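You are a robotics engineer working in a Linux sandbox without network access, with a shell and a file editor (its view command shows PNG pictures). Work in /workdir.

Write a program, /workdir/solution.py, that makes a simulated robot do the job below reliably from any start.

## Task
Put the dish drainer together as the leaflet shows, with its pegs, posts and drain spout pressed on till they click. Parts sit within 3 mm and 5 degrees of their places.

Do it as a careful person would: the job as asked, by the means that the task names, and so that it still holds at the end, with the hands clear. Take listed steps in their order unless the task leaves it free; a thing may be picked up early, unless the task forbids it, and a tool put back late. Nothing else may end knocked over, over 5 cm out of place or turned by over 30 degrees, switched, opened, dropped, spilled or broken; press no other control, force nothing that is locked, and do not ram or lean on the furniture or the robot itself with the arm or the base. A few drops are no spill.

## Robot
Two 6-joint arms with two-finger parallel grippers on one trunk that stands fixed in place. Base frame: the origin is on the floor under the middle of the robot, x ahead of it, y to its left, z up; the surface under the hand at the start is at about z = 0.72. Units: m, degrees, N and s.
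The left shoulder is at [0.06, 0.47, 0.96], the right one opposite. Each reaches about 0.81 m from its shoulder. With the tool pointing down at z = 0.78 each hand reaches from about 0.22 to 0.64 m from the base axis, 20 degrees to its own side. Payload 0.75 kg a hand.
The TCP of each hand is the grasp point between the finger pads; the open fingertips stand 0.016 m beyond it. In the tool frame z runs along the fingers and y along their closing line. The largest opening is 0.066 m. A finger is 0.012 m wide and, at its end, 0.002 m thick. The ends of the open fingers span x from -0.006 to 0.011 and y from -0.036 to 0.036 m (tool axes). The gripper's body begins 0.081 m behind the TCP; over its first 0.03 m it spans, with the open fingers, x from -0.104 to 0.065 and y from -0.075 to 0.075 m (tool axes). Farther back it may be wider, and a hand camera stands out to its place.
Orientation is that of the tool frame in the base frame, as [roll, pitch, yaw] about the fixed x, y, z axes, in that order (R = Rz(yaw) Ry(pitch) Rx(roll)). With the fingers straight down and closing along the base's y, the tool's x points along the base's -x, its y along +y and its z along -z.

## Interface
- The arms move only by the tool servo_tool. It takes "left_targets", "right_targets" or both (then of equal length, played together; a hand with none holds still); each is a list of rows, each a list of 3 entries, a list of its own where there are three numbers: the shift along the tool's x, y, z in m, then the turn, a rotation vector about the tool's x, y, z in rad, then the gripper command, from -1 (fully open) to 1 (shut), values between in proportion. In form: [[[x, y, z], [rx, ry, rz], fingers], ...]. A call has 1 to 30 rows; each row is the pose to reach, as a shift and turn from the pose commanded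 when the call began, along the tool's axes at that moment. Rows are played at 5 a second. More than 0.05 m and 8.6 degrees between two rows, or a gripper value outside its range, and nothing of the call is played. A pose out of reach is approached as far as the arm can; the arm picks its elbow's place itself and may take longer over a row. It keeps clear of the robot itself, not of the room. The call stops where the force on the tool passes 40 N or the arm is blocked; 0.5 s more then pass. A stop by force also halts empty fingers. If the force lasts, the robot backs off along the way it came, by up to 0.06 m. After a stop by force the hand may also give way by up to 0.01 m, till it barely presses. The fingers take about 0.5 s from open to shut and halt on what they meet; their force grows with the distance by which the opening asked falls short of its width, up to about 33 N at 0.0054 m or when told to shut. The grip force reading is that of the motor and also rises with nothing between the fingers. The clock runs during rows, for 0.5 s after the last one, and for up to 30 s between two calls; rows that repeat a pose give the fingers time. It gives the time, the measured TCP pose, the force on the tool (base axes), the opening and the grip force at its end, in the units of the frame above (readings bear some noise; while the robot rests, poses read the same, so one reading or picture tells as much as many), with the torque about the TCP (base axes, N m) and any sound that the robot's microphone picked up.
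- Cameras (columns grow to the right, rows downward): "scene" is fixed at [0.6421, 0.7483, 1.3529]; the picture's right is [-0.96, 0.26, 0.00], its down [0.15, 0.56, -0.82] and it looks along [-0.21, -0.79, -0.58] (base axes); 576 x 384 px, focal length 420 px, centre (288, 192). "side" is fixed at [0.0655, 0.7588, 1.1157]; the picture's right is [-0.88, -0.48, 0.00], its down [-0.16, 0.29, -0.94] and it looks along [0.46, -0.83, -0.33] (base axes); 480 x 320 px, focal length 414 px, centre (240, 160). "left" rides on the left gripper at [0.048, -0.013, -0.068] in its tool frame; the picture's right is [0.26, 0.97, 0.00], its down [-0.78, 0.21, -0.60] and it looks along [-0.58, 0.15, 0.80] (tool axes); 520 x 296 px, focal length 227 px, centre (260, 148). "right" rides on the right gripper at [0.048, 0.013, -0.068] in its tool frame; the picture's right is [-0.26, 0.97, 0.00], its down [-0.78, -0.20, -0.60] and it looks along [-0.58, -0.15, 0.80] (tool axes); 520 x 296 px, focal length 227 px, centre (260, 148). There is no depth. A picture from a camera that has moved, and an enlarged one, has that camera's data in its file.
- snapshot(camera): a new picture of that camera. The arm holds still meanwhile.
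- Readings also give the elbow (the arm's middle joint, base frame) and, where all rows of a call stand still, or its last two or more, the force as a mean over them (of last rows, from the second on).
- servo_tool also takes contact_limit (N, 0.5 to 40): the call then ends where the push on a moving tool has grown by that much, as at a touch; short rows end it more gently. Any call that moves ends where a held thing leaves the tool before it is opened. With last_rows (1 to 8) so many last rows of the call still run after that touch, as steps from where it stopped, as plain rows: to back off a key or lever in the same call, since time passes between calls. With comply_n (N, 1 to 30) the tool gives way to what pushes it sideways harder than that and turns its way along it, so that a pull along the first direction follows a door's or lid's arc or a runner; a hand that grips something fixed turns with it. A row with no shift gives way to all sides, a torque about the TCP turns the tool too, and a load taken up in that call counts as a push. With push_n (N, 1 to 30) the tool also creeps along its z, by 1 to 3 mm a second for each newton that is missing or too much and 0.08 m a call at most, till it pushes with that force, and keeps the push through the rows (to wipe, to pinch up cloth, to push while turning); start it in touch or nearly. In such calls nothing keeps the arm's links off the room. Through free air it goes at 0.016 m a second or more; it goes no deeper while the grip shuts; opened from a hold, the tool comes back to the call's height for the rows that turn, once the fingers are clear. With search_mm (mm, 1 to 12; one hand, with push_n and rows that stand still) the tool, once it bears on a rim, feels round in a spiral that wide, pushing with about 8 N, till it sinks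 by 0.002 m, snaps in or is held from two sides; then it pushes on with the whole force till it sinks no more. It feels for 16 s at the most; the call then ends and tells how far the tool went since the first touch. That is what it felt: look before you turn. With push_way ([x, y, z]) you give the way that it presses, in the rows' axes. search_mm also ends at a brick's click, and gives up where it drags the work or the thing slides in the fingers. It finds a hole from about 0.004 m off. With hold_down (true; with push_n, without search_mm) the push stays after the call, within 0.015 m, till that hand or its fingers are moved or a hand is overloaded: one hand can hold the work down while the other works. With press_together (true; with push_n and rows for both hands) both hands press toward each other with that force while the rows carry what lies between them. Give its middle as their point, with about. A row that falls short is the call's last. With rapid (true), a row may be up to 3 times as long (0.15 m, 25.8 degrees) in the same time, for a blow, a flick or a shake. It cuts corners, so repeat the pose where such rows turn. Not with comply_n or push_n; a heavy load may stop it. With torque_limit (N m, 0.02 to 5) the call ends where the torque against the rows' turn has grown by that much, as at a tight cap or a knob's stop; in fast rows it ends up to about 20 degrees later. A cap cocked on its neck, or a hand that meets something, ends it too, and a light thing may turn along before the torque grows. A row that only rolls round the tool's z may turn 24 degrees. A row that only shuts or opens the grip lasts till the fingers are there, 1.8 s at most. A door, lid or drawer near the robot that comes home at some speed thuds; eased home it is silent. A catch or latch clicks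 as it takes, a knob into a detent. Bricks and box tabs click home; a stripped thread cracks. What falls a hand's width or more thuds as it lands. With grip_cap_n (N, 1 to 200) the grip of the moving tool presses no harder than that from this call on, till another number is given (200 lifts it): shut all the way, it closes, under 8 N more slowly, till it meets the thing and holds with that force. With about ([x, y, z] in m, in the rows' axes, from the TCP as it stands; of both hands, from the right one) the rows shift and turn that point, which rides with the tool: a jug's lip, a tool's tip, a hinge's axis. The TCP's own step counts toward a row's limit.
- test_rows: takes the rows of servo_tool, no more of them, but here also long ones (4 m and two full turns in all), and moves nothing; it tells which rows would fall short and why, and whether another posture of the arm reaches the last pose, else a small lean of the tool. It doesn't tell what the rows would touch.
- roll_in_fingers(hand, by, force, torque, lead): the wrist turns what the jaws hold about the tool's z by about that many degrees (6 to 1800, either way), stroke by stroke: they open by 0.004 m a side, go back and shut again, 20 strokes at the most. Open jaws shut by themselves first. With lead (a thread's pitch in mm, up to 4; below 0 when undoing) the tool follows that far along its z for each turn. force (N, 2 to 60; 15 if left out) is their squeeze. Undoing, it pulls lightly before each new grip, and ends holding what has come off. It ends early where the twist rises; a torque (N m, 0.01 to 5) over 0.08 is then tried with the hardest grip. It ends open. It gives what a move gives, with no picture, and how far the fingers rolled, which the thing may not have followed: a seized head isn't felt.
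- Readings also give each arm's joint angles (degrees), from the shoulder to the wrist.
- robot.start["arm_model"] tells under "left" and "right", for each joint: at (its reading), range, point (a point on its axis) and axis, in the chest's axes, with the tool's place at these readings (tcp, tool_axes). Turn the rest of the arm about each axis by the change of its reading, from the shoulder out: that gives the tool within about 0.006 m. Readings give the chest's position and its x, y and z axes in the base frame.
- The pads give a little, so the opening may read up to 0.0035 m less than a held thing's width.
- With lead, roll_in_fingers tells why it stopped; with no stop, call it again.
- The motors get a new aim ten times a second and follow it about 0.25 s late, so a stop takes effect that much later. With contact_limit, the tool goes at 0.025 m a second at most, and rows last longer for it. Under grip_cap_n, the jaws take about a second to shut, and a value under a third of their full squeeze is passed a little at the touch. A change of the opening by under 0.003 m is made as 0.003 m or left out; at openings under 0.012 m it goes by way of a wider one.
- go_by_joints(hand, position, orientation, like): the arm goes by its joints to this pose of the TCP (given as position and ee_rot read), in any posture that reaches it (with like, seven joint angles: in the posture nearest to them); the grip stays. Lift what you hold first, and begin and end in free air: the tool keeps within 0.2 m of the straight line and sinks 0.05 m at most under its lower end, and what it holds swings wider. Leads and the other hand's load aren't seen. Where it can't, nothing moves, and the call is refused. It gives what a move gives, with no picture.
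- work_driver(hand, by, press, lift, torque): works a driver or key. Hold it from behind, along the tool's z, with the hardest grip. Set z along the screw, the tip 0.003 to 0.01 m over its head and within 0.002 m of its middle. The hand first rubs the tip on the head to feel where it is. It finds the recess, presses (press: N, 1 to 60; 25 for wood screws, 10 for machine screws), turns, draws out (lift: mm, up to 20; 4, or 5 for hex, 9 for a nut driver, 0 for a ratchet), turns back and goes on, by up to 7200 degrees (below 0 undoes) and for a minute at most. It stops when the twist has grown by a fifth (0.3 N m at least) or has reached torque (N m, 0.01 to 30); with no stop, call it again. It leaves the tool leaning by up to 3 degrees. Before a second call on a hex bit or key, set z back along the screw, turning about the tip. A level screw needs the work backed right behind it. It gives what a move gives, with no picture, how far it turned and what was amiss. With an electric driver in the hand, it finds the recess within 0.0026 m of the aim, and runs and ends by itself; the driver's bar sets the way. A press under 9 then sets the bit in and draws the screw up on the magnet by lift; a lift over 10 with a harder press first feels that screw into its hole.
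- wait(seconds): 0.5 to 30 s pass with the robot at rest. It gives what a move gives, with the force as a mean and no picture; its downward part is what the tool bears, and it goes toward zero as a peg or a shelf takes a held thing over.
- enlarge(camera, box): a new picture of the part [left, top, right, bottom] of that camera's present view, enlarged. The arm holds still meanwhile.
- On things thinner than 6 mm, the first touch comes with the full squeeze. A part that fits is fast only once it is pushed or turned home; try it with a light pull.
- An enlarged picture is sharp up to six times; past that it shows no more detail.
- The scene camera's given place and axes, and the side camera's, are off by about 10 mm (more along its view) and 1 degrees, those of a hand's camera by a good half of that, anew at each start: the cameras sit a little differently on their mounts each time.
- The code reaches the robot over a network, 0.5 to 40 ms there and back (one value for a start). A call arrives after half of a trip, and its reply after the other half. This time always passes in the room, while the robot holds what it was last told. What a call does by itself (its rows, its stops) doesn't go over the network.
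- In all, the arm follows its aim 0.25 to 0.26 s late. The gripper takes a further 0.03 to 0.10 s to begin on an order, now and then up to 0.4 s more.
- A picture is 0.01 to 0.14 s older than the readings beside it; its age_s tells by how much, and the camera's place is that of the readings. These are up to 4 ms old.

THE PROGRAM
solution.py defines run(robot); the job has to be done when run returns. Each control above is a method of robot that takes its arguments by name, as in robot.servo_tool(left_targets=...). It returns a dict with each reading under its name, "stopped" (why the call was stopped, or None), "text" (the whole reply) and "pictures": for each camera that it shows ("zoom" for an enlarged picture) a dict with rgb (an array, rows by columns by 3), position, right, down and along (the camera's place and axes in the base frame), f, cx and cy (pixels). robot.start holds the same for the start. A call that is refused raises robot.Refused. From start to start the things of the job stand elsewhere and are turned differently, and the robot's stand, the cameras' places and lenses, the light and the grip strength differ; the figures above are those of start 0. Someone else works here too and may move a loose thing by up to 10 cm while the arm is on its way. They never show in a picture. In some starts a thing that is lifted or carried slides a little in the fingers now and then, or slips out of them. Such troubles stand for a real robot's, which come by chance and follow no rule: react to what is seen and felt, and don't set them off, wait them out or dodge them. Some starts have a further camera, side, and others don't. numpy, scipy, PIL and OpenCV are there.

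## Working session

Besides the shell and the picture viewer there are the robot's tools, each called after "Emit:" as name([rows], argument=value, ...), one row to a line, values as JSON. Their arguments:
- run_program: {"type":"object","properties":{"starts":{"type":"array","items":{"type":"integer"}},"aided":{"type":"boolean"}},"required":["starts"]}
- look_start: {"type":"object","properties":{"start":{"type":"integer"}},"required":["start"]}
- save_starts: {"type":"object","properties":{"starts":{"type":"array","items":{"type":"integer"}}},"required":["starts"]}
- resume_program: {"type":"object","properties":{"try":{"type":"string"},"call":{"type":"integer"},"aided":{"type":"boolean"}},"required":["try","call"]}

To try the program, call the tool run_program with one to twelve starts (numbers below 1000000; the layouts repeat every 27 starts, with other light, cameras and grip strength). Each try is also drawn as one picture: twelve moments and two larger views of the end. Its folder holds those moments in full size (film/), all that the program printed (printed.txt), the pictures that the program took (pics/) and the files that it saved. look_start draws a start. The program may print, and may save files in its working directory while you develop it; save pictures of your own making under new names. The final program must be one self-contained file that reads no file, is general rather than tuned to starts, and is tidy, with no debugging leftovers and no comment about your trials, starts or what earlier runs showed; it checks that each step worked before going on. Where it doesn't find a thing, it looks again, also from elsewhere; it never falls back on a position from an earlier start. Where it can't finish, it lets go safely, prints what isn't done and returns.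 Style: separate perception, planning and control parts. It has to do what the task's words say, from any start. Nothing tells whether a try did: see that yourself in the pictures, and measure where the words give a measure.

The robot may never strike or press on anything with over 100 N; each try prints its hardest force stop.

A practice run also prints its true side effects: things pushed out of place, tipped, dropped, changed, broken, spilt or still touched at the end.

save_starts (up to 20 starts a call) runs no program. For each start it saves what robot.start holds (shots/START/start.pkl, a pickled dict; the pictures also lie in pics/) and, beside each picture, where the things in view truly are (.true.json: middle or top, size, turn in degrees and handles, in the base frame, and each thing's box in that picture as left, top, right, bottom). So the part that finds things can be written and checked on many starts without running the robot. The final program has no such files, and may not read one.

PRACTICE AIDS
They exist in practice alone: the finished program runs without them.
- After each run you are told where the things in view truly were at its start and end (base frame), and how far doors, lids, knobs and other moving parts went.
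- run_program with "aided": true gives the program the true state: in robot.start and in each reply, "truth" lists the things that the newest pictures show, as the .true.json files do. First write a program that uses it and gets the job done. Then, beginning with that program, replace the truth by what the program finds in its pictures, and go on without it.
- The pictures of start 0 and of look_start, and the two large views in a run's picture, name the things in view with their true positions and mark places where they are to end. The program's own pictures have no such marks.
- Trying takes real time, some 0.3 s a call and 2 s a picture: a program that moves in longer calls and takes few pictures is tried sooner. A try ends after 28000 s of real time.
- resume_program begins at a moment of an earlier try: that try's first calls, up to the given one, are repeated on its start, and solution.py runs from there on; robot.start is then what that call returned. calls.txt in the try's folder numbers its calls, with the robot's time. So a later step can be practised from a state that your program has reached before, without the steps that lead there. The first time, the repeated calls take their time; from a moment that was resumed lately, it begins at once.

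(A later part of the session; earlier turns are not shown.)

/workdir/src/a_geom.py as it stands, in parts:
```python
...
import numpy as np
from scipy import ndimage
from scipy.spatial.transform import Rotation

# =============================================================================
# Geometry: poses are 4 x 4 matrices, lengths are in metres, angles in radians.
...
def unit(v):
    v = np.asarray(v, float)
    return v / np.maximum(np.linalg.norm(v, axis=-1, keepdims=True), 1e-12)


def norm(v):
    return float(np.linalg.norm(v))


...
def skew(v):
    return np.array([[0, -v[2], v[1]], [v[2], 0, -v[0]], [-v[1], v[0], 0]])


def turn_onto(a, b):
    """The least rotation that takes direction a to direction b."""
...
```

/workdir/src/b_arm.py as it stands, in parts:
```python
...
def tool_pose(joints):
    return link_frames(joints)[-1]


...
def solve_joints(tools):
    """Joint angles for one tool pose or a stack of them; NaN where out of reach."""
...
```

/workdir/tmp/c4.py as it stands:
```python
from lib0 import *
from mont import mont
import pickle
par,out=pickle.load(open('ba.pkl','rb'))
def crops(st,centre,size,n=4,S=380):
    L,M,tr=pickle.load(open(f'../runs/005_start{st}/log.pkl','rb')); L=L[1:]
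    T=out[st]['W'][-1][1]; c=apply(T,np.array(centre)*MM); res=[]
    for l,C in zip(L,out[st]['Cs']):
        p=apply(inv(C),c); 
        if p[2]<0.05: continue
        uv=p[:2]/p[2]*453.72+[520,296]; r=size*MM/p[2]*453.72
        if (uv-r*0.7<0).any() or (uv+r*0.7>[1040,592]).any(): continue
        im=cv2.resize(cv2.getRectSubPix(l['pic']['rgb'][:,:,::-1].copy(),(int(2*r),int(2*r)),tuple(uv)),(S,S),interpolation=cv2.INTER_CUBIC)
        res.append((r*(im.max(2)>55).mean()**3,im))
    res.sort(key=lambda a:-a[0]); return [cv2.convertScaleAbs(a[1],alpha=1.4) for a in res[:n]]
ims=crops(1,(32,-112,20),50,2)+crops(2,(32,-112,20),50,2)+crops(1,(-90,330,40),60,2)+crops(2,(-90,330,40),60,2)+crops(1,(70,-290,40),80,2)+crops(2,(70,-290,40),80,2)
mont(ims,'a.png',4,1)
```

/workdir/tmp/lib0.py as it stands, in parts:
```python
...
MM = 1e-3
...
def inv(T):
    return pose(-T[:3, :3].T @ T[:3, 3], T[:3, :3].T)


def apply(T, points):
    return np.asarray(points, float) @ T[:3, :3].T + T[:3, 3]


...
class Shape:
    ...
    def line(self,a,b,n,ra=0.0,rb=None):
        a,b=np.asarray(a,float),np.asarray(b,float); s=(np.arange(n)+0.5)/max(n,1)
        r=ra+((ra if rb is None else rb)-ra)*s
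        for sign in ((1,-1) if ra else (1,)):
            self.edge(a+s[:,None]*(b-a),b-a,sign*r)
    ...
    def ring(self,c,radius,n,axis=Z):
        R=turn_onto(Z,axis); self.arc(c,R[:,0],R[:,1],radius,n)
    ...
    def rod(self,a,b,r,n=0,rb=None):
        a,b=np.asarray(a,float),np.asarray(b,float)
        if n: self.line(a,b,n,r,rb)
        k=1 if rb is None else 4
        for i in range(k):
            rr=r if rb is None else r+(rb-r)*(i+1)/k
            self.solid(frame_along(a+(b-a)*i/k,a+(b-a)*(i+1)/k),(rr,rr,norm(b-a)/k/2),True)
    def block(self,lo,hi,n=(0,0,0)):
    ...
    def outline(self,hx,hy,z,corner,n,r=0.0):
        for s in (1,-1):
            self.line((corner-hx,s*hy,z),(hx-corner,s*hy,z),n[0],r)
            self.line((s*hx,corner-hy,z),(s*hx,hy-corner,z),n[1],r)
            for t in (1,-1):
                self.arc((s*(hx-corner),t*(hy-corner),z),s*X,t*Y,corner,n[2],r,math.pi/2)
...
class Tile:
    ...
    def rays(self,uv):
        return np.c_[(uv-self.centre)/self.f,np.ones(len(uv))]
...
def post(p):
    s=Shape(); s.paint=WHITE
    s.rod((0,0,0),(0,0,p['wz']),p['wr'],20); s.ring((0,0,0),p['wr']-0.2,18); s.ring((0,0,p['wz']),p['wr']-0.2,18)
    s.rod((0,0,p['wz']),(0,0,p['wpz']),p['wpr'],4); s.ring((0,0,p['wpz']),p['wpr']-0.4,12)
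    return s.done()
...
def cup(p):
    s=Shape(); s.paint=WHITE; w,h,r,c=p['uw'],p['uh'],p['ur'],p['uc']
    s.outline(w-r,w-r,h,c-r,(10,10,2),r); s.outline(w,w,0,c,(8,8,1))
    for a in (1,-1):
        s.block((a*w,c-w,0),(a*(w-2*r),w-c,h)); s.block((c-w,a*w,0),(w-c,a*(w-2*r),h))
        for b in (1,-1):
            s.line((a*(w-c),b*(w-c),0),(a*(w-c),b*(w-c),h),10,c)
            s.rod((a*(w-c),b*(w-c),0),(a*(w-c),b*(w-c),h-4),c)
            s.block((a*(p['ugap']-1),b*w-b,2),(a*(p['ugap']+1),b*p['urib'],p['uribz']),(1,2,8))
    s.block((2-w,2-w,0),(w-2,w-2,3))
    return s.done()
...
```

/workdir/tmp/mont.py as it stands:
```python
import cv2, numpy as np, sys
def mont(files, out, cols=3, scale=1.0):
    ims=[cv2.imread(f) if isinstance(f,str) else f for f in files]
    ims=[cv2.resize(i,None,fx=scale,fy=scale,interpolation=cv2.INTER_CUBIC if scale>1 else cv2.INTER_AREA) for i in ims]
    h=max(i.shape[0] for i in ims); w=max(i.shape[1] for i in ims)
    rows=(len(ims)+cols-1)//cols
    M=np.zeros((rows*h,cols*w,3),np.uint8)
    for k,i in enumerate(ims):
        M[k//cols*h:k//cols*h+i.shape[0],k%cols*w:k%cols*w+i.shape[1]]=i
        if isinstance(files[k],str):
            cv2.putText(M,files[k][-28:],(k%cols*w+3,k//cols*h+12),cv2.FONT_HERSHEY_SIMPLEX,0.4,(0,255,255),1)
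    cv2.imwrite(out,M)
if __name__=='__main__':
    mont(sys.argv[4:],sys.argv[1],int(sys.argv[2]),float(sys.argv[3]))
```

View /workdir/tmp/a.png

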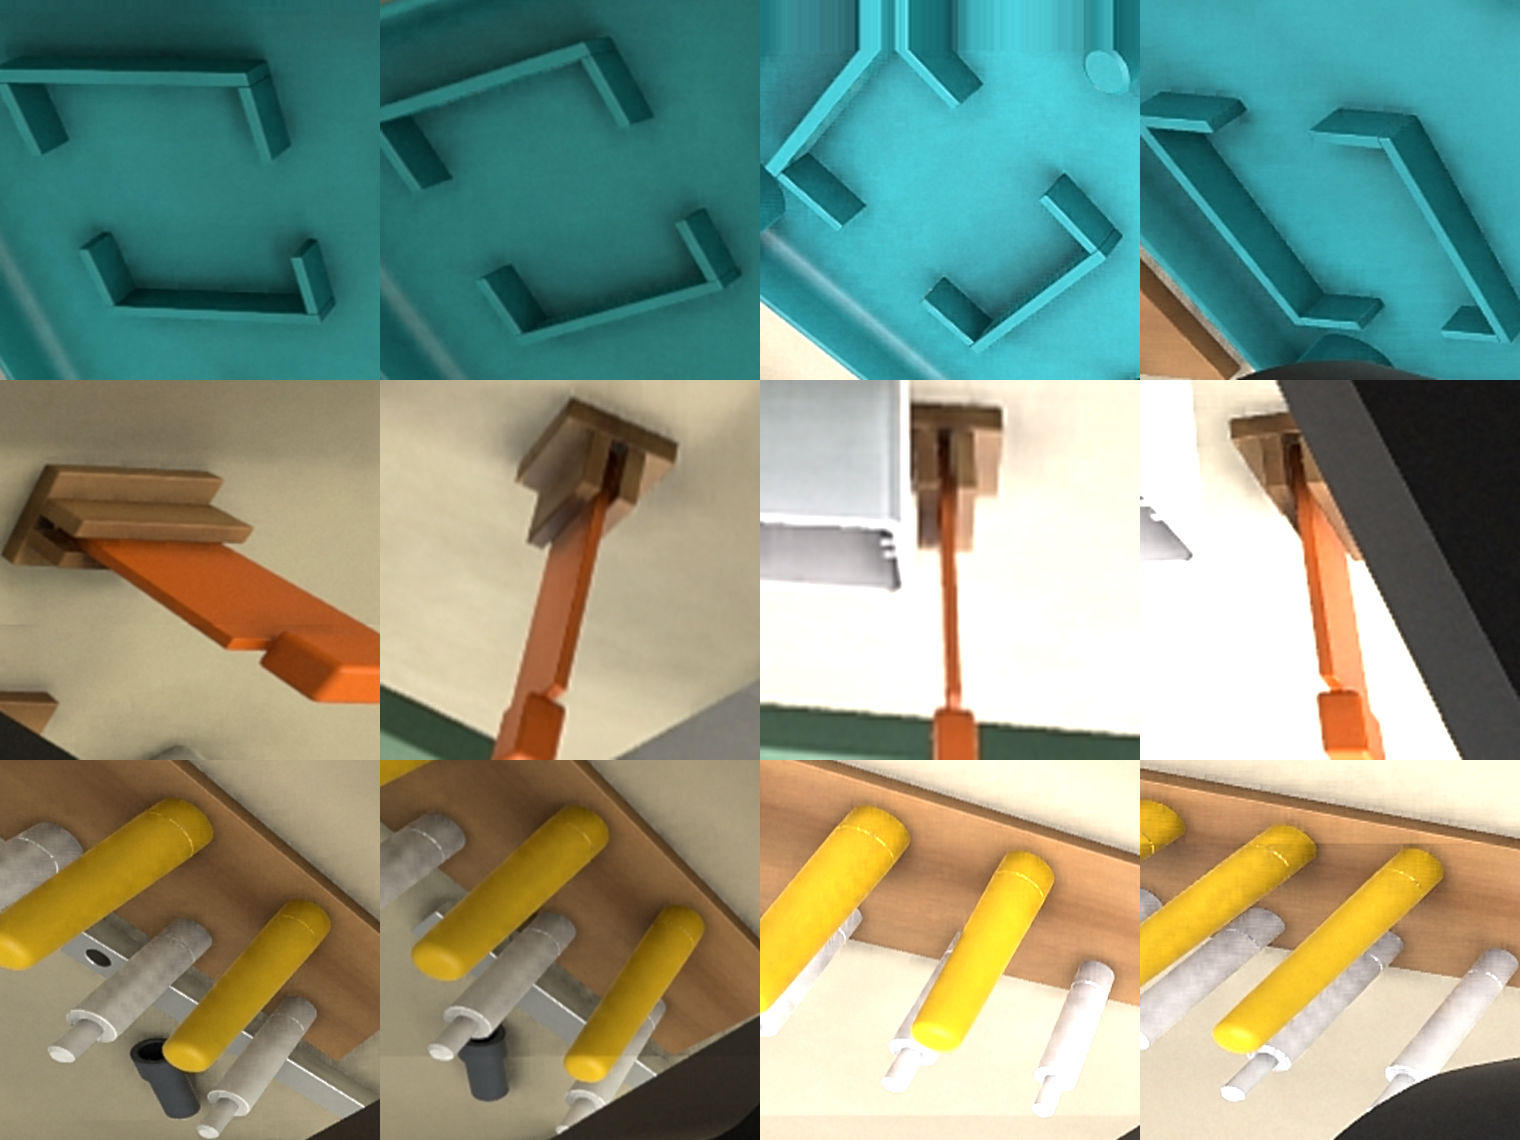

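```bash
cd /workdir/tmp; cat > c5.py <<'EOF'
from lib0 import *
from mont import mont
import pickle
par,out=pickle.load(open('ba.pkl','rb'))
V=[]
for st in (1,2):
    L,M,tr=pickle.load(open(f'../runs/005_start{st}/log.pkl','rb'))
    T=out[st]['W'][-1][1]
    for l,C in zip(L[1:],out[st]['Cs']): V.append((l['pic']['rgb'],inv(T)@C))
def ortho(o,u,v,ru,rv,step,S=500,grad=True):
    a,b=np.meshgrid(np.linspace(*ru,S),np.linspace(*rv,S))
    P=(np.array(o)+a[...,None]*u+b[...,None]*v)*MM; acc=0; W=1e-9
    for rgb,C in V:
        Lc=apply(inv(C),P); uv=(Lc[...,:2]/np.maximum(Lc[...,2:],1e-3)*453.72+[519.5,295.5]).astype(np.float32)
        im=cv2.remap(rgb,uv[...,0],uv[...,1],cv2.INTER_CUBIC).astype(np.float32)
        w=cv2.erode((im.max(2)>50).astype(np.float32),np.ones((7,7)))/np.maximum(Lc[...,2],.05)**3
        if grad:
            g=cv2.GaussianBlur(np.log(im+10),(0,0),1); g=np.minimum(np.sqrt((np.gradient(g,axis=0)**2+np.gradient(g,axis=1)**2).sum(2)),0.1)[...,None]*np.ones(3)*3500
        else: g=im[:,:,::-1]
        acc=acc+g*w[...,None]; W=W+w[...,None]
    o=np.clip(acc/W,0,255).astype(np.uint8)
    for k in range(int(np.ceil(ru[0]/step))*step,ru[1],step):
        x=int(round((k-ru[0])/(ru[1]-ru[0])*(S-1))); o[::4,x]=(0,0,255); cv2.putText(o,str(k),(x,10),0,0.35,(0,255,255))
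    for k in range(int(np.ceil(rv[0]/step))*step,rv[1],step):
        y=int(round((k-rv[0])/(rv[1]-rv[0])*(S-1))); o[y,::4]=(0,0,255); cv2.putText(o,str(k),(0,y),0,0.35,(0,255,255))
    return o
if __name__=='__main__':
    mont([ortho((32,-112,28),X,Y,(-40,40),(-40,40),10),ortho((-90,330,8),X,Y,(-40,40),(-40,40),10),ortho((-90,330,28),X,Y,(-40,40),(-40,40),10),
      ortho((0,0,0),X,Y,(-300,700),(-600,600),100,grad=False),ortho((0,0,5),X,Y,(100,700),(-300,300),50),ortho((0,0,250),X,Y,(100,700),(-300,300),50)],'a.png',3,1)
EOF
python3 c5.py
```

```text
(no output)
```

View /workdir/tmp/a.png

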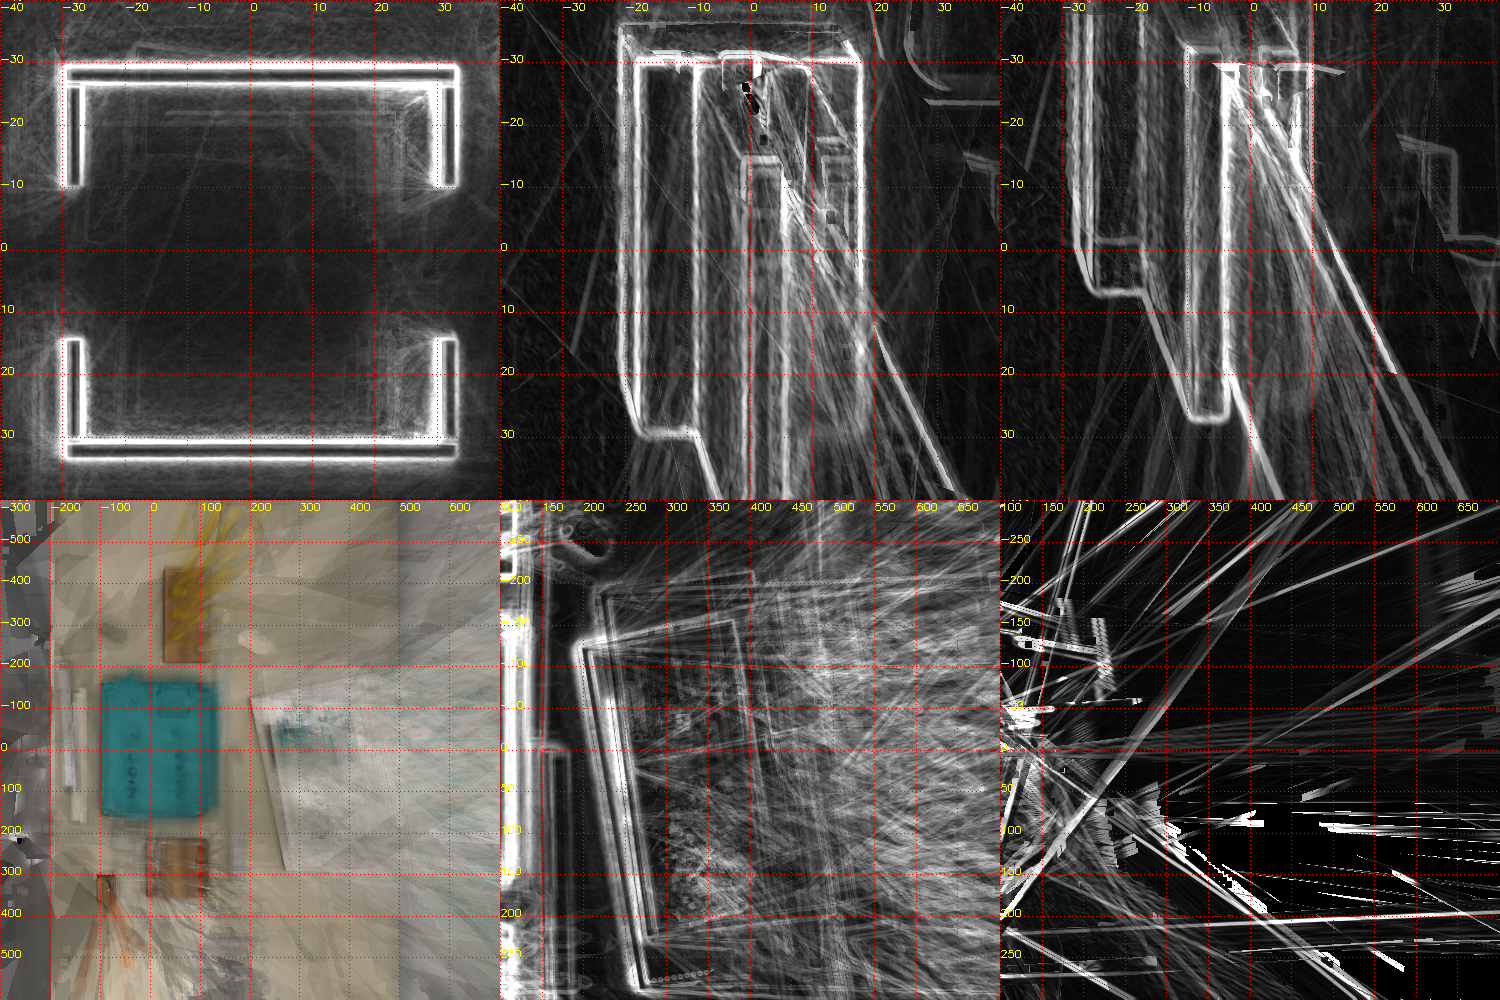

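```bash
cd /workdir; python3 - <<'EOF'
s=open('exp/models0.py').read()
s=s.replace("wr=8,","wr=8,wr1=7.5,wz0=16,uwb=28,ubz=0,")
s=s.replace("s.rod((0,0,0),(0,0,p['wz']),p['wr'],20); s.ring((0,0,0),p['wr']-0.2,18); s.ring((0,0,p['wz']),p['wr']-0.2,18)","s.rod((0,0,0),(0,0,16),p['wr'],5); s.rod((0,0,16),(0,0,p['wz']),p['wr'],16,p['wr1']); s.ring((0,0,0),p['wr']-0.2,18); s.ring((0,0,p['wz']),p['wr1']-0.2,18)")
s=s.replace("s.outline(w,w,0,c,(8,8,1))","wb=p['uwb']; s.outline(wb,wb,p['ubz'],c,(8,8,1))").replace("s.line((a*(w-c),b*(w-c),0),(a*(w-c),b*(w-c),h),10,c)","s.line((a*(wb-c),b*(wb-c),0),(a*(w-c),b*(w-c),h),10,c)")
s=s.replace("s.block((a*w,c-w,0),(a*(w-2*r),w-c,h)); s.block((c-w,a*w,0),(w-c,a*(w-2*r),h))","s.block((a*(wb-.5),c-w,2),(a*(wb-2*r),w-c,h-1)); s.block((c-w,a*(wb-.5),2),(w-c,a*(wb-2*r),h-1))").replace("s.rod((a*(w-c),b*(w-c),0),(a*(w-c),b*(w-c),h-4),c)","s.rod((a*(wb-c),b*(wb-c),2),(a*(w-c),b*(w-c),h-4),c)")
open('exp/models0.py','w').write(s)
EOF
cat src/a_geom.py exp/kin0.py exp/eng0.py exp/models0.py > tmp/lib0.py; cd tmp; time python3 ba.py "[(5,(2,1.2)),(3,(1,0.7)),(3,(0.7,0.6))]" "par.update(fx=33.5,fy=-110,fo=31.5,fw=3,fz=28,fgap=12,wr=8.5,wz=72,wpz=88)" | tail -12; cat > c6.py <<'EOF'
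from c5 import *
exec(open('c4.py').read().split('ims=')[0])
ims=[]
for st in (1,2):
    T=out[st]['W'][-1][1]
    for k,P in out[st]['W']:
        if k=='cup': ims+=crops(st,(inv(T)@P)[:3,3]*1000+[0,0,37],60,3)
        if k=='spout': ims+=crops(st,(inv(T)@P)[:3,3]*1000,35,1)
mont(ims,'a.png',4,1)
EOF
python3 c6.py
```

```text
 80 86 83 80 87 82 83 87 83 81 87 80 80 79]
{'rimx': 103.55, 'rimy': 158.43, 'rimz': 32.81, 'rimr': 0.99, 'rimc': 12.05, 'botx': 101.65, 'boty': 156.49, 'botz': 21.86, 'botr': 3.26, 'floor': 16.04, 'cx': 89.98, 'cy': 145.01, 'cbr': 10.89, 'cbz': 33.03, 'csr': 4.04, 'csz': 47.45, 'px': 39.97, 'py1': -34.04, 'py2': -108.02, 'pbr': 10.9, 'pbz': 19.82, 'psr': 4.89, 'psz': 34.13, 'sx': 45.02, 'sy0': 13.94, 'sdy': 32.01, 'sr': 7.36, 'sz': 32.32, 'shr': 3.43, 'shz': 28.0, 'fx': 34.03, 'fy': -110.04, 'fo': 31.56, 'fz': 27.18, 'fw': 2.92, 'fgap': 12.0, 'nx': -44.86, 'nz': 23.0, 'nr': 6.36, 'ny': -177.66, 'nbr': 10.08, 'nby': -164.04, 'hx': 44.97, 'hr': 2.89, 'hz': 87.58, 'hb': 22.43, 'hsr': 5.89, 'hsl': 19.73, 'gr0': 9.47, 'gz': 16.0, 'gr1': 7.18, 'gz1': 94.38, 'wr': 8.03, 'wr1': 7.86, 'wz0': 16.0, 'uwb': 27.96, 'ubz': 1.91, 'wz': 69.81, 'wpr': 4.14, 'wpz': 85.93, 'rl': 156.8, 'rw': 9.79, 'rh': 12.26, 'rhx': 145.09, 'rhr': 4.88, 'uw': 27.62, 'uh': 74.1, 'ur': 1.13, 'uc': 5.26, 'ugap': 4.03, 'urib': 21.07, 'uribz': 71.05, 'dw': 24.16, 'dt': 1.81, 'dz': 73.73, 'dgw': 13.38, 'dgt': 5.61, 'dh': 90.83, 'qr0': 10.24, 'qr1': 8.3, 'ql': 24.74, 'qs': 9.46, 'bx0': -19.02, 'bx1': 70.86, 'by0': -109.79, 'by1': 109.88, 'bz': 6.9, 'kx': 59.94, 'ky': 67.78, 'kz': 7.14, 'kr': 7.4, 'ksz': 24.26}
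2 cup [440.5 162.9 720. ] 92.22
2 rail [ 323.9 -106.8  720. ] -92.54
2 rail [654.2 108.4 720. ] -90.84
2 spout [ 411.1 -327.1  729.4] 31.6
2 tray [489.9 -49.9 720. ] 0.01
1 cup [442.6 528.6 720. ] -36.83
1 rail [245.1 115.7 720. ] -90.05
1 rail [527.5 -67.7 720. ] 91.22
1 spout [ 593.4 -156.5  729.1] -141.97
1 tray [389.9 100.  720. ] 0.0
real	0m19.487s
user	0m20.458s
sys	0m0.288s
```

View /workdir/tmp/a.png

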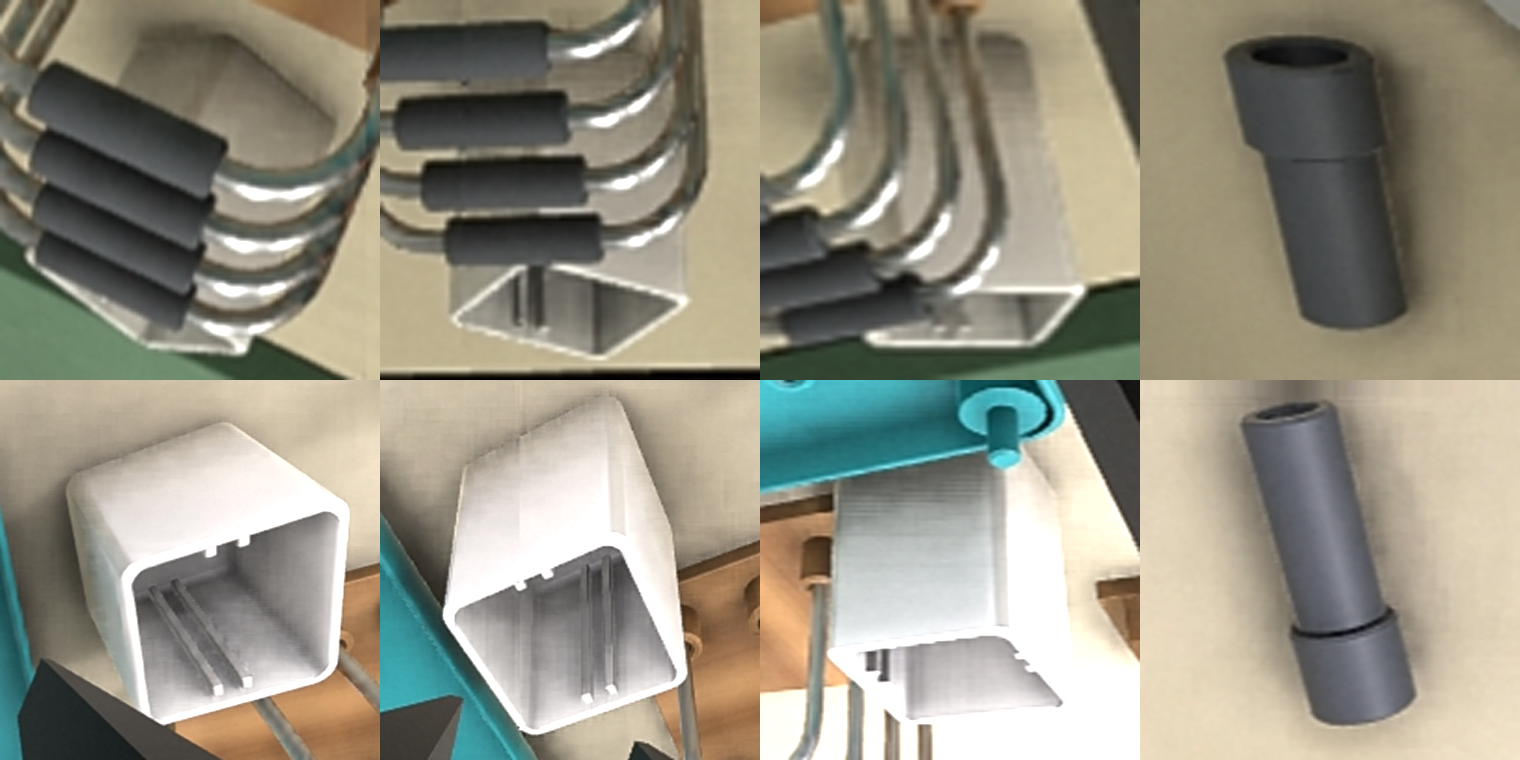

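```bash
cd /workdir; cat > src/c_shape.py <<'EOF'


# =============================================================================
# Shapes: convex solids (what hides and what collides) and edges (what shows).
# =============================================================================

BLANK, TEAL, YELLOW, ORANGE, WOOD, WHITE, METAL, GREY, BLACK, PAPER = range(10)
FACES = 12


class Solids:
    """A set of convex solids, each bounded by planes, with points along their edges."""

    def __init__(self, normals, offsets, centres, radii, paints, wire):
        self.normals, self.offsets, self.centres = normals, offsets, centres
        self.radii, self.paints, self.wire = radii, paints, wire

    @staticmethod
    def hull(corners, paint):
        planes = ConvexHull(corners).equations
        planes = planes[~np.tril(planes[:, :3] @ planes[:, :3].T > 1 - 1e-7, -1).any(1)]
        on_plane = (np.abs(corners @ planes[:, :3].T + planes[:, 3]) < 1e-7).astype(int)
        wire = [np.linspace(corners[i], corners[j], int(norm(corners[i] - corners[j]) / (5 * MM)) + 2)[1:-1]
                for i, j in zip(*np.nonzero(np.tril(on_plane @ on_plane.T, -1) >= 2))]
        planes = np.resize(planes, (1, FACES, 4))
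        centre = corners.mean(0, keepdims=True)
        return Solids(planes[..., :3], planes[..., 3], centre, np.linalg.norm(corners - centre, axis=1).max()[None],
                      np.array([paint]), np.vstack([corners] + wire))

    @staticmethod
    def join(sets):
        return Solids(*(np.concatenate(column) for column in zip(*(vars(s).values() for s in sets))))

    def moved(self, T):
        normals = self.normals @ T[:3, :3].T
        return Solids(normals, self.offsets - normals @ T[:3, 3], apply(T, self.centres), self.radii, self.paints,
                      apply(T, self.wire))

    def near(self, point, radius):
        """Only what lies within a radius of a point."""
        keep = np.linalg.norm(self.centres - point, axis=1) < self.radii + radius
        return Solids(self.normals[keep], self.offsets[keep], self.centres[keep], self.radii[keep], self.paints[keep],
                      self.wire[cdist([point], self.wire)[0] < radius])

    def cast(self, eye, rays, shrink=0.0):
        """How far each ray goes (in its own lengths) till it meets a solid, and that solid's paint."""
        depth, paint = np.full(len(rays), np.inf), np.full(len(rays), BLANK)
        centres = self.centres - eye
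        tangent = np.sum(centres ** 2, 1) - self.radii ** 2
        m, n = np.nonzero(centres @ unit(rays).T > np.where(tangent > 0, np.sqrt(np.abs(tangent)), -np.inf)[:, None])
        slope = np.einsum("kfi,ki->kf", self.normals[m], rays[n]) + 1e-12
        crossing = -(self.normals @ eye + self.offsets + shrink)[m] / slope
        enter, leave = np.where(slope < 0, crossing, -np.inf).max(1), np.where(slope > 0, crossing, np.inf).min(1)
        hits = np.nonzero((enter > 0) & (enter < leave))[0]
        hits = hits[np.argsort(-enter[hits])]
        depth[n[hits]], paint[n[hits]] = enter[hits], self.paints[m[hits]]
        return depth, paint

    def distance(self, points, limit):
        """The least distance of the points from the solids (below 0: inside), up to a limit."""
        m, n = np.nonzero(cdist(self.centres, points) < self.radii[:, None] + limit)
        return (np.einsum("kfi,ki->kf", self.normals[m], points[n]) + self.offsets[m]).max(1).min(initial=limit)

    def gap(self, other, limit):
        middle = self.centres.mean(0)
        other = other.near(middle, np.linalg.norm(self.wire - middle, axis=1).max() + limit)
        return min(self.distance(other.wire, limit), other.distance(self.wire, limit))


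class Shape:
    """A model built in millimetres. Edges with a radius are the outlines of round bars."""

    def __init__(self, paint):
        self.paint, self._edges, self._solids = paint, [], []

    def edge(self, points, tangents, radius):
        n = len(points)
        for side in (1, -1) if np.any(radius) else (1,):
            self._edges.append(np.c_[points * MM, np.broadcast_to(unit(tangents), (n, 3)),
                                     np.broadcast_to(side * radius, n) * MM, np.full(n, self.paint)])

    def line(self, a, b, n, radius=0.0, end_radius=None):
        share = (np.arange(n) + 0.5) / max(n, 1)
        way = np.subtract(b, a)
        self.edge(a + share[:, None] * way, way, radius + ((end_radius or radius) - radius) * share)

    def arc(self, centre, u, v, size, n, radius=0.0, span=2 * math.pi):
        angle = (np.arange(n)[:, None] + 0.5) / n * span
        self.edge(centre + size * (np.cos(angle) * u + np.sin(angle) * v),
                  np.cos(angle) * v - np.sin(angle) * u, radius)

    def ring(self, centre, size, n, axis=Z):
        self.arc(centre, *turn_onto(Z, axis).T[:2], size, n)

    def outline(self, half_x, half_y, z, corner, counts, radius=0.0):
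        """A level rectangle with round corners."""
        for s in (1, -1):
            self.line((corner - half_x, s * half_y, z), (half_x - corner, s * half_y, z), counts[0], radius)
            self.line((s * half_x, corner - half_y, z), (s * half_x, half_y - corner, z), counts[1], radius)
            for t in (1, -1):
                centre = (s * (half_x - corner), t * (half_y - corner), z)
                self.arc(centre, s * X, t * Y, corner, counts[2], radius, math.pi / 2)

    def solid(self, corners):
        self._solids.append(Solids.hull(np.array(corners, float) * MM, self.paint))

    def rod(self, a, b, radius, n=0, end_radius=None):
        self.line(a, b, n, radius, end_radius)
        angle = np.arange(FACES - 2) * 2 * math.pi / (FACES - 2)
        circle = np.c_[np.cos(angle), np.sin(angle)] @ turn_onto(Z, np.subtract(b, a)).T[:2]
        self.solid(np.r_[a + radius * circle, b + (end_radius or radius) * circle])

    def stud(self, x, y, foot, top, radius, n=3):
        self.rod((x, y, foot), (x, y, top), radius, n)
        self.ring((x, y, top), radius - 0.25, int(8 + 0.8 * radius))

    def block(self, a, b, counts=(0, 0, 0)):
        corners = np.array(list(itertools.product(*zip(a, b))), float)
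        self.solid(corners)
        for axis, n in enumerate(counts):
            for start in corners[corners[:, axis] == a[axis]]:
                self.line(start, start + np.eye(3)[axis] * (b[axis] - a[axis]), n)

    def done(self):
        edges = np.vstack(self._edges)
        self.points, self.tangents, self.radii, self.paints = edges[:, :3], edges[:, 3:6], edges[:, 6:7], edges[:, 7]
        self.solids = Solids.join(self._solids)
        self.middle = (self.solids.wire.min(0) + self.solids.wire.max(0)) / 2
        return self

    def contour(self, eye):
        """The edge points as they show from an eye."""
        out = eye - self.points
        out -= self.tangents * np.sum(out * self.tangents, 1, keepdims=True)
        sine = np.minimum(np.abs(self.radii) / (np.linalg.norm(out, axis=1, keepdims=True) + 1e-9), 1)
        aside = np.cross(self.tangents, unit(out))
        return self.points + np.abs(self.radii) * sine * unit(out) + self.radii * np.sqrt(1 - sine ** 2) * aside
EOF
cat > src/d_models.py <<'EOF'


# =============================================================================
# Models of the kit, its holders and the robot. A part goes home along its own -z.
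# =============================================================================

SIGNS = (1, -1)
TRAY_FLOOR = 16
HOOP_ROWS = (14, 46, 78, 110)
PEG_STUDS = ((40, -34), (-40, -34), (-40, -108))
CORNERS = ((90, 145), (-90, 145), (90, -145), (-90, -145))
CUP_FRAME = np.array([34, -110, 0])
NIPPLE = np.array([-45, -164, 23.3])


def tray_shape():
    s = Shape(TEAL)
    s.outline(103.55, 158.4, 32.8, 12, (24, 38, 4), 1.3)
    s.outline(101.65, 156.6, 22, 9, (16, 26, 3), 3.15)
    s.solid([(a * x, b * y, z) for a in SIGNS for b in SIGNS for x, y in ((103, 150), (95, 158)) for z in (13, 16)])
    for a in SIGNS:
        s.block((a * 104.6, -147, 15), (a * 102.4, 147, 33.6))
        s.block((-92, a * 159.5, 15), (92, a * 157.3, 33.6))
        for y in HOOP_ROWS:
            s.stud(a * 45, y, TRAY_FLOOR, 32.7, 7.4)
            s.ring((a * 45, y, 32.7), 3.45, 10)
        s.block(CUP_FRAME + (-31.55, a * 31.55, 15), CUP_FRAME + (31.55, a * 28.6, 27.6), (10, 0, 0))
        for b in SIGNS:
            s.block(CUP_FRAME + (b * 31.55, a * 28.6, 15), CUP_FRAME + (b * 28.6, a * 12, 27.6), (0, 3, 1))
            s.rod((a * 92, b * 147, 16), (a * 92, b * 147, 32.4), 12.5)
    for x, y in CORNERS:
        s.stud(x, y, TRAY_FLOOR, 33.4, 11)
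        s.stud(x, y, 33.4, 47.8, 4, 4)
    for x, y in PEG_STUDS:
        s.stud(x, y, TRAY_FLOOR, 20.2, 10.9, 1)
        s.stud(x, y, 20.2, 34.5, 4.85, 4)
    s.rod(NIPPLE + 5 * Y, NIPPLE, 10, 2)
    s.ring(NIPPLE, 10, 16, Y)
    s.rod(NIPPLE, NIPPLE - 13.6 * Y, 6.35, 5)
    s.ring(NIPPLE - 13.6 * Y, 6, 14, Y)
    return s.done()


def hoop_shape():
    s = Shape(METAL)
    for a in SIGNS:
        s.rod((a * 45, 0, 0), (a * 45, 0, 65.6), 2.9, 16)
        s.ring((a * 45, 0, 0), 2.6, 6)
        s.arc((a * 22.6, 0, 65.6), a * X, Z, 22.4, 7, 2.9, math.pi / 2)
        bend = [(a * (22.6 + 22.4 * math.cos(t)), 0, 65.6 + 22.4 * math.sin(t)) for t in np.linspace(0, 1.7, 5)]
        for start, end in zip(bend, bend[1:]):
            s.rod(start, end, 2.6)
    s.paint = GREY
    s.rod((-19.8, 0, 88), (19.8, 0, 88), 5.9, 12)
    for a in SIGNS:
        s.ring((a * 19.8, 0, 88), 5.6, 14, X)
    return s.done()


def peg_shape():
    s = Shape(YELLOW)
    s.ring((0, 0, 0), 9.25, 18)
    s.rod((0, 0, 0), (0, 0, 16), 9.45, 4)
    s.rod((0, 0, 16), (0, 0, 94.7), 9.45, 20, 7.2)
    s.arc((0, 0, 94.7), X, Y, 1.9, 14, 5.3)
    s.rod((0, 0, 94.7), (0, 0, 99.7), 7.2, 0, 3.7)
    return s.done()


def post_shape():
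    s = Shape(WHITE)
    s.ring((0, 0, 0), 7.8, 18)
    s.stud(0, 0, 0, 70, 8, 20)
    s.stud(0, 0, 70, 86.3, 4.1, 4)
    return s.done()


def cup_shape():
    s = Shape(WHITE)
    s.outline(26.6, 26.6, 74.1, 4.3, (10, 10, 2), 1.2)
    s.outline(27, 27, 1, 4.5, (8, 8, 1), 1)
    s.block((-26, -26, 0), (26, 26, 3))
    for a in SIGNS:
        s.block((a * 27.8, -24, 0.5), (a * 25.5, 24, 74.6))
        s.block((-24, a * 27.8, 0.5), (24, a * 25.5, 74.6))
        for b in SIGNS:
            s.line((a * 22.4, b * 22.4, 0), (a * 22.4, b * 22.4, 74), 10, 5.5)
            s.rod((a * 22.4, b * 22.4, 0.5), (a * 22.4, b * 22.4, 70), 5.5)
            s.block((a * 3, b * 26, 2), (a * 5, b * 21.1, 71.3), (1, 2, 8))
    return s.done()


def divider_shape():
    s = Shape(ORANGE)
    s.block((-1.85, -24.15, 0), (1.85, 24.15, 74), (1, 10, 14))
    s.block((-5.65, -13.4, 74), (5.65, 13.4, 91.3), (3, 8, 5))
    return s.done()


def spout_shape():
    s = Shape(GREY)
    s.ring((0, 0, 0), 10.1, 20)
    s.stud(0, 0, 0, 15.4, 10.35, 7)
    s.stud(0, 0, 15.4, 49.7, 8.3, 12)
    return s.done()


def rail_shape():
    s = Shape(METAL)
    s.block((-156.8, -9.8, 0), (156.8, 9.8, 12.5), (40, 5, 2))
    for a in SIGNS:
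        s.ring((a * 145, 0, 12.5), 4.9, 16)
    return s.done()


def peg_board_shape():
    s = Shape(WOOD)
    s.block((-44.8, -109.8, 0), (44.8, 109.8, 7.7), (12, 26, 1))
    return s.done()


def hoop_board_shape():
    s = Shape(WOOD)
    s.block((-59.9, -67.8, 0), (59.9, 67.8, 7.7), (16, 18, 1))
    for x, y in itertools.product((-45, 45), (-48, -16, 16, 48)):
        s.stud(x, y, 7.7, 24.7, 7.5)
    return s.done()


def divider_stand_shape():
    s = Shape(WOOD)
    s.block((-18, -30, 0), (18, 30, 7.7), (6, 10, 1))
    for a in SIGNS:
        s.block((a * 3, -30, 7.7), (a * 9, 30, 25), (1, 8, 2))
    return s.done()


def leaflet_shape():
    s = Shape(PAPER)
    sheet = [(0, -210, 4), (0, 210, 4), (191, 210, 232), (191, -210, 232)]
    for start, end in zip(sheet, sheet[1:] + sheet[:1]):
        s.line(start, end, 24)
    s.solid(sheet + [(x + 3, y, z - 3) for x, y, z in sheet])
    return s.done()


def finger_shape(side):
    """In the tool's axes, with the pad at y = 0."""
    def section(back):
        return np.array([(x, side * y, 15.55 - back) for x in (-1.26 - 0.355 * back, 8.6 + 0.203 * back)
                         for y in (0.1 * back, min(2.1 + 0.436 * back, 27))])
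    s = Shape(BLACK)
    tip = section(0)
    for start, end in zip(tip, section(28)):
        s.line(start, end, 10)
    for i, j, n in ((0, 2, 4), (1, 3, 4), (0, 1, 1), (2, 3, 1)):
        s.line(tip[i], tip[j], n)
    s.solid(np.r_[tip, section(57)])
    s.block((-27, side * 5.7, -41.5), (24, side * 29, -75))
    return s.done()


def palm_shape(camera_y):
    s = Shape(BLACK)
    s.block((-22, -76, -73), (22, 76, -97))
    s.block((-40, -45, -92), (40, 45, -98))
    s.block((42, camera_y - 11, -68), (66, camera_y + 11, -90))
    s.solid([(x, y, z) for y in (-25, 25) for x, z in ((-100, -95), (-112, -120), (-72, -140), (-28, -132), (-28, -110))])
    s.rod((0, 0, -97), (0, 0, -225), 35)
    return s.done()


def limb_shape(end, radius):
    s = Shape(BLACK)
    for k in range(3):
        s.rod(end / MM * k / 3, end / MM * (k + 1) / 3, radius)
    return s.done()


SHAPES = {"tray": tray_shape(), "hoop": hoop_shape(), "peg": peg_shape(), "post": post_shape(), "cup": cup_shape(),
          "divider": divider_shape(), "spout": spout_shape(), "rail": rail_shape(), "peg board": peg_board_shape(),
          "hoop board": hoop_board_shape(), "divider stand": divider_stand_shape(), "leaflet": leaflet_shape(),
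          "finger": finger_shape(1), "thumb": finger_shape(-1), "left palm": palm_shape(-14),
          "right palm": palm_shape(14), "upper arm": limb_shape(UPPER_ARM, 50), "forearm": limb_shape(X * FOREARM, 34)}
EOF
python3 - <<'EOF'
s=open('/workdir/src/a_geom.py').read()
s=s.replace("from scipy import ndimage\n","from scipy import ndimage\nfrom scipy.spatial import ConvexHull\nfrom scipy.spatial.distance import cdist\n")
s+='''

def twists(T):
    """Takes a small step of T in its own axes to the shift at the origin and the turn that it amounts to."""
    matrix = np.zeros((6, 6))
    matrix[:3, :3] = matrix[3:, 3:] = T[:3, :3]
    matrix[:3, 3:] = skew(T[:3, 3]) @ T[:3, :3]
    return matrix
'''
open('/workdir/src/a_geom.py','w').write(s)
EOF
cat src/*.py > tmp/lib.py; cd tmp; time python3 -c "
from lib import *
for k,s in SHAPES.items(): print(k,len(s.points),len(s.solids.radii),len(s.solids.wire))
q=np.array([.3,.4,1.2,.5,.7,-.4]); print(solve_joints(tool_pose(q)))
"
```

```text
tray 1167 39 2946
hoop 156 11 630
peg 94 3 280
post 91 2 210
cup 424 13 1328
divider 164 2 148
spout 88 2 170
rail 220 1 276
peg board 156 1 252
hoop board 300 9 612
divider stand 156 3 232
leaflet 96 1 580
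finger 50 2 170
thumb 50 2 170
left palm 0 5 868
right palm 0 5 868
upper arm 0 3 1020
forearm 0 3 890
[ 0.3  0.4  1.2  0.5  0.7 -0.4]
real	0m0.442s
user	0m0.597s
sys	0m0.036s
```

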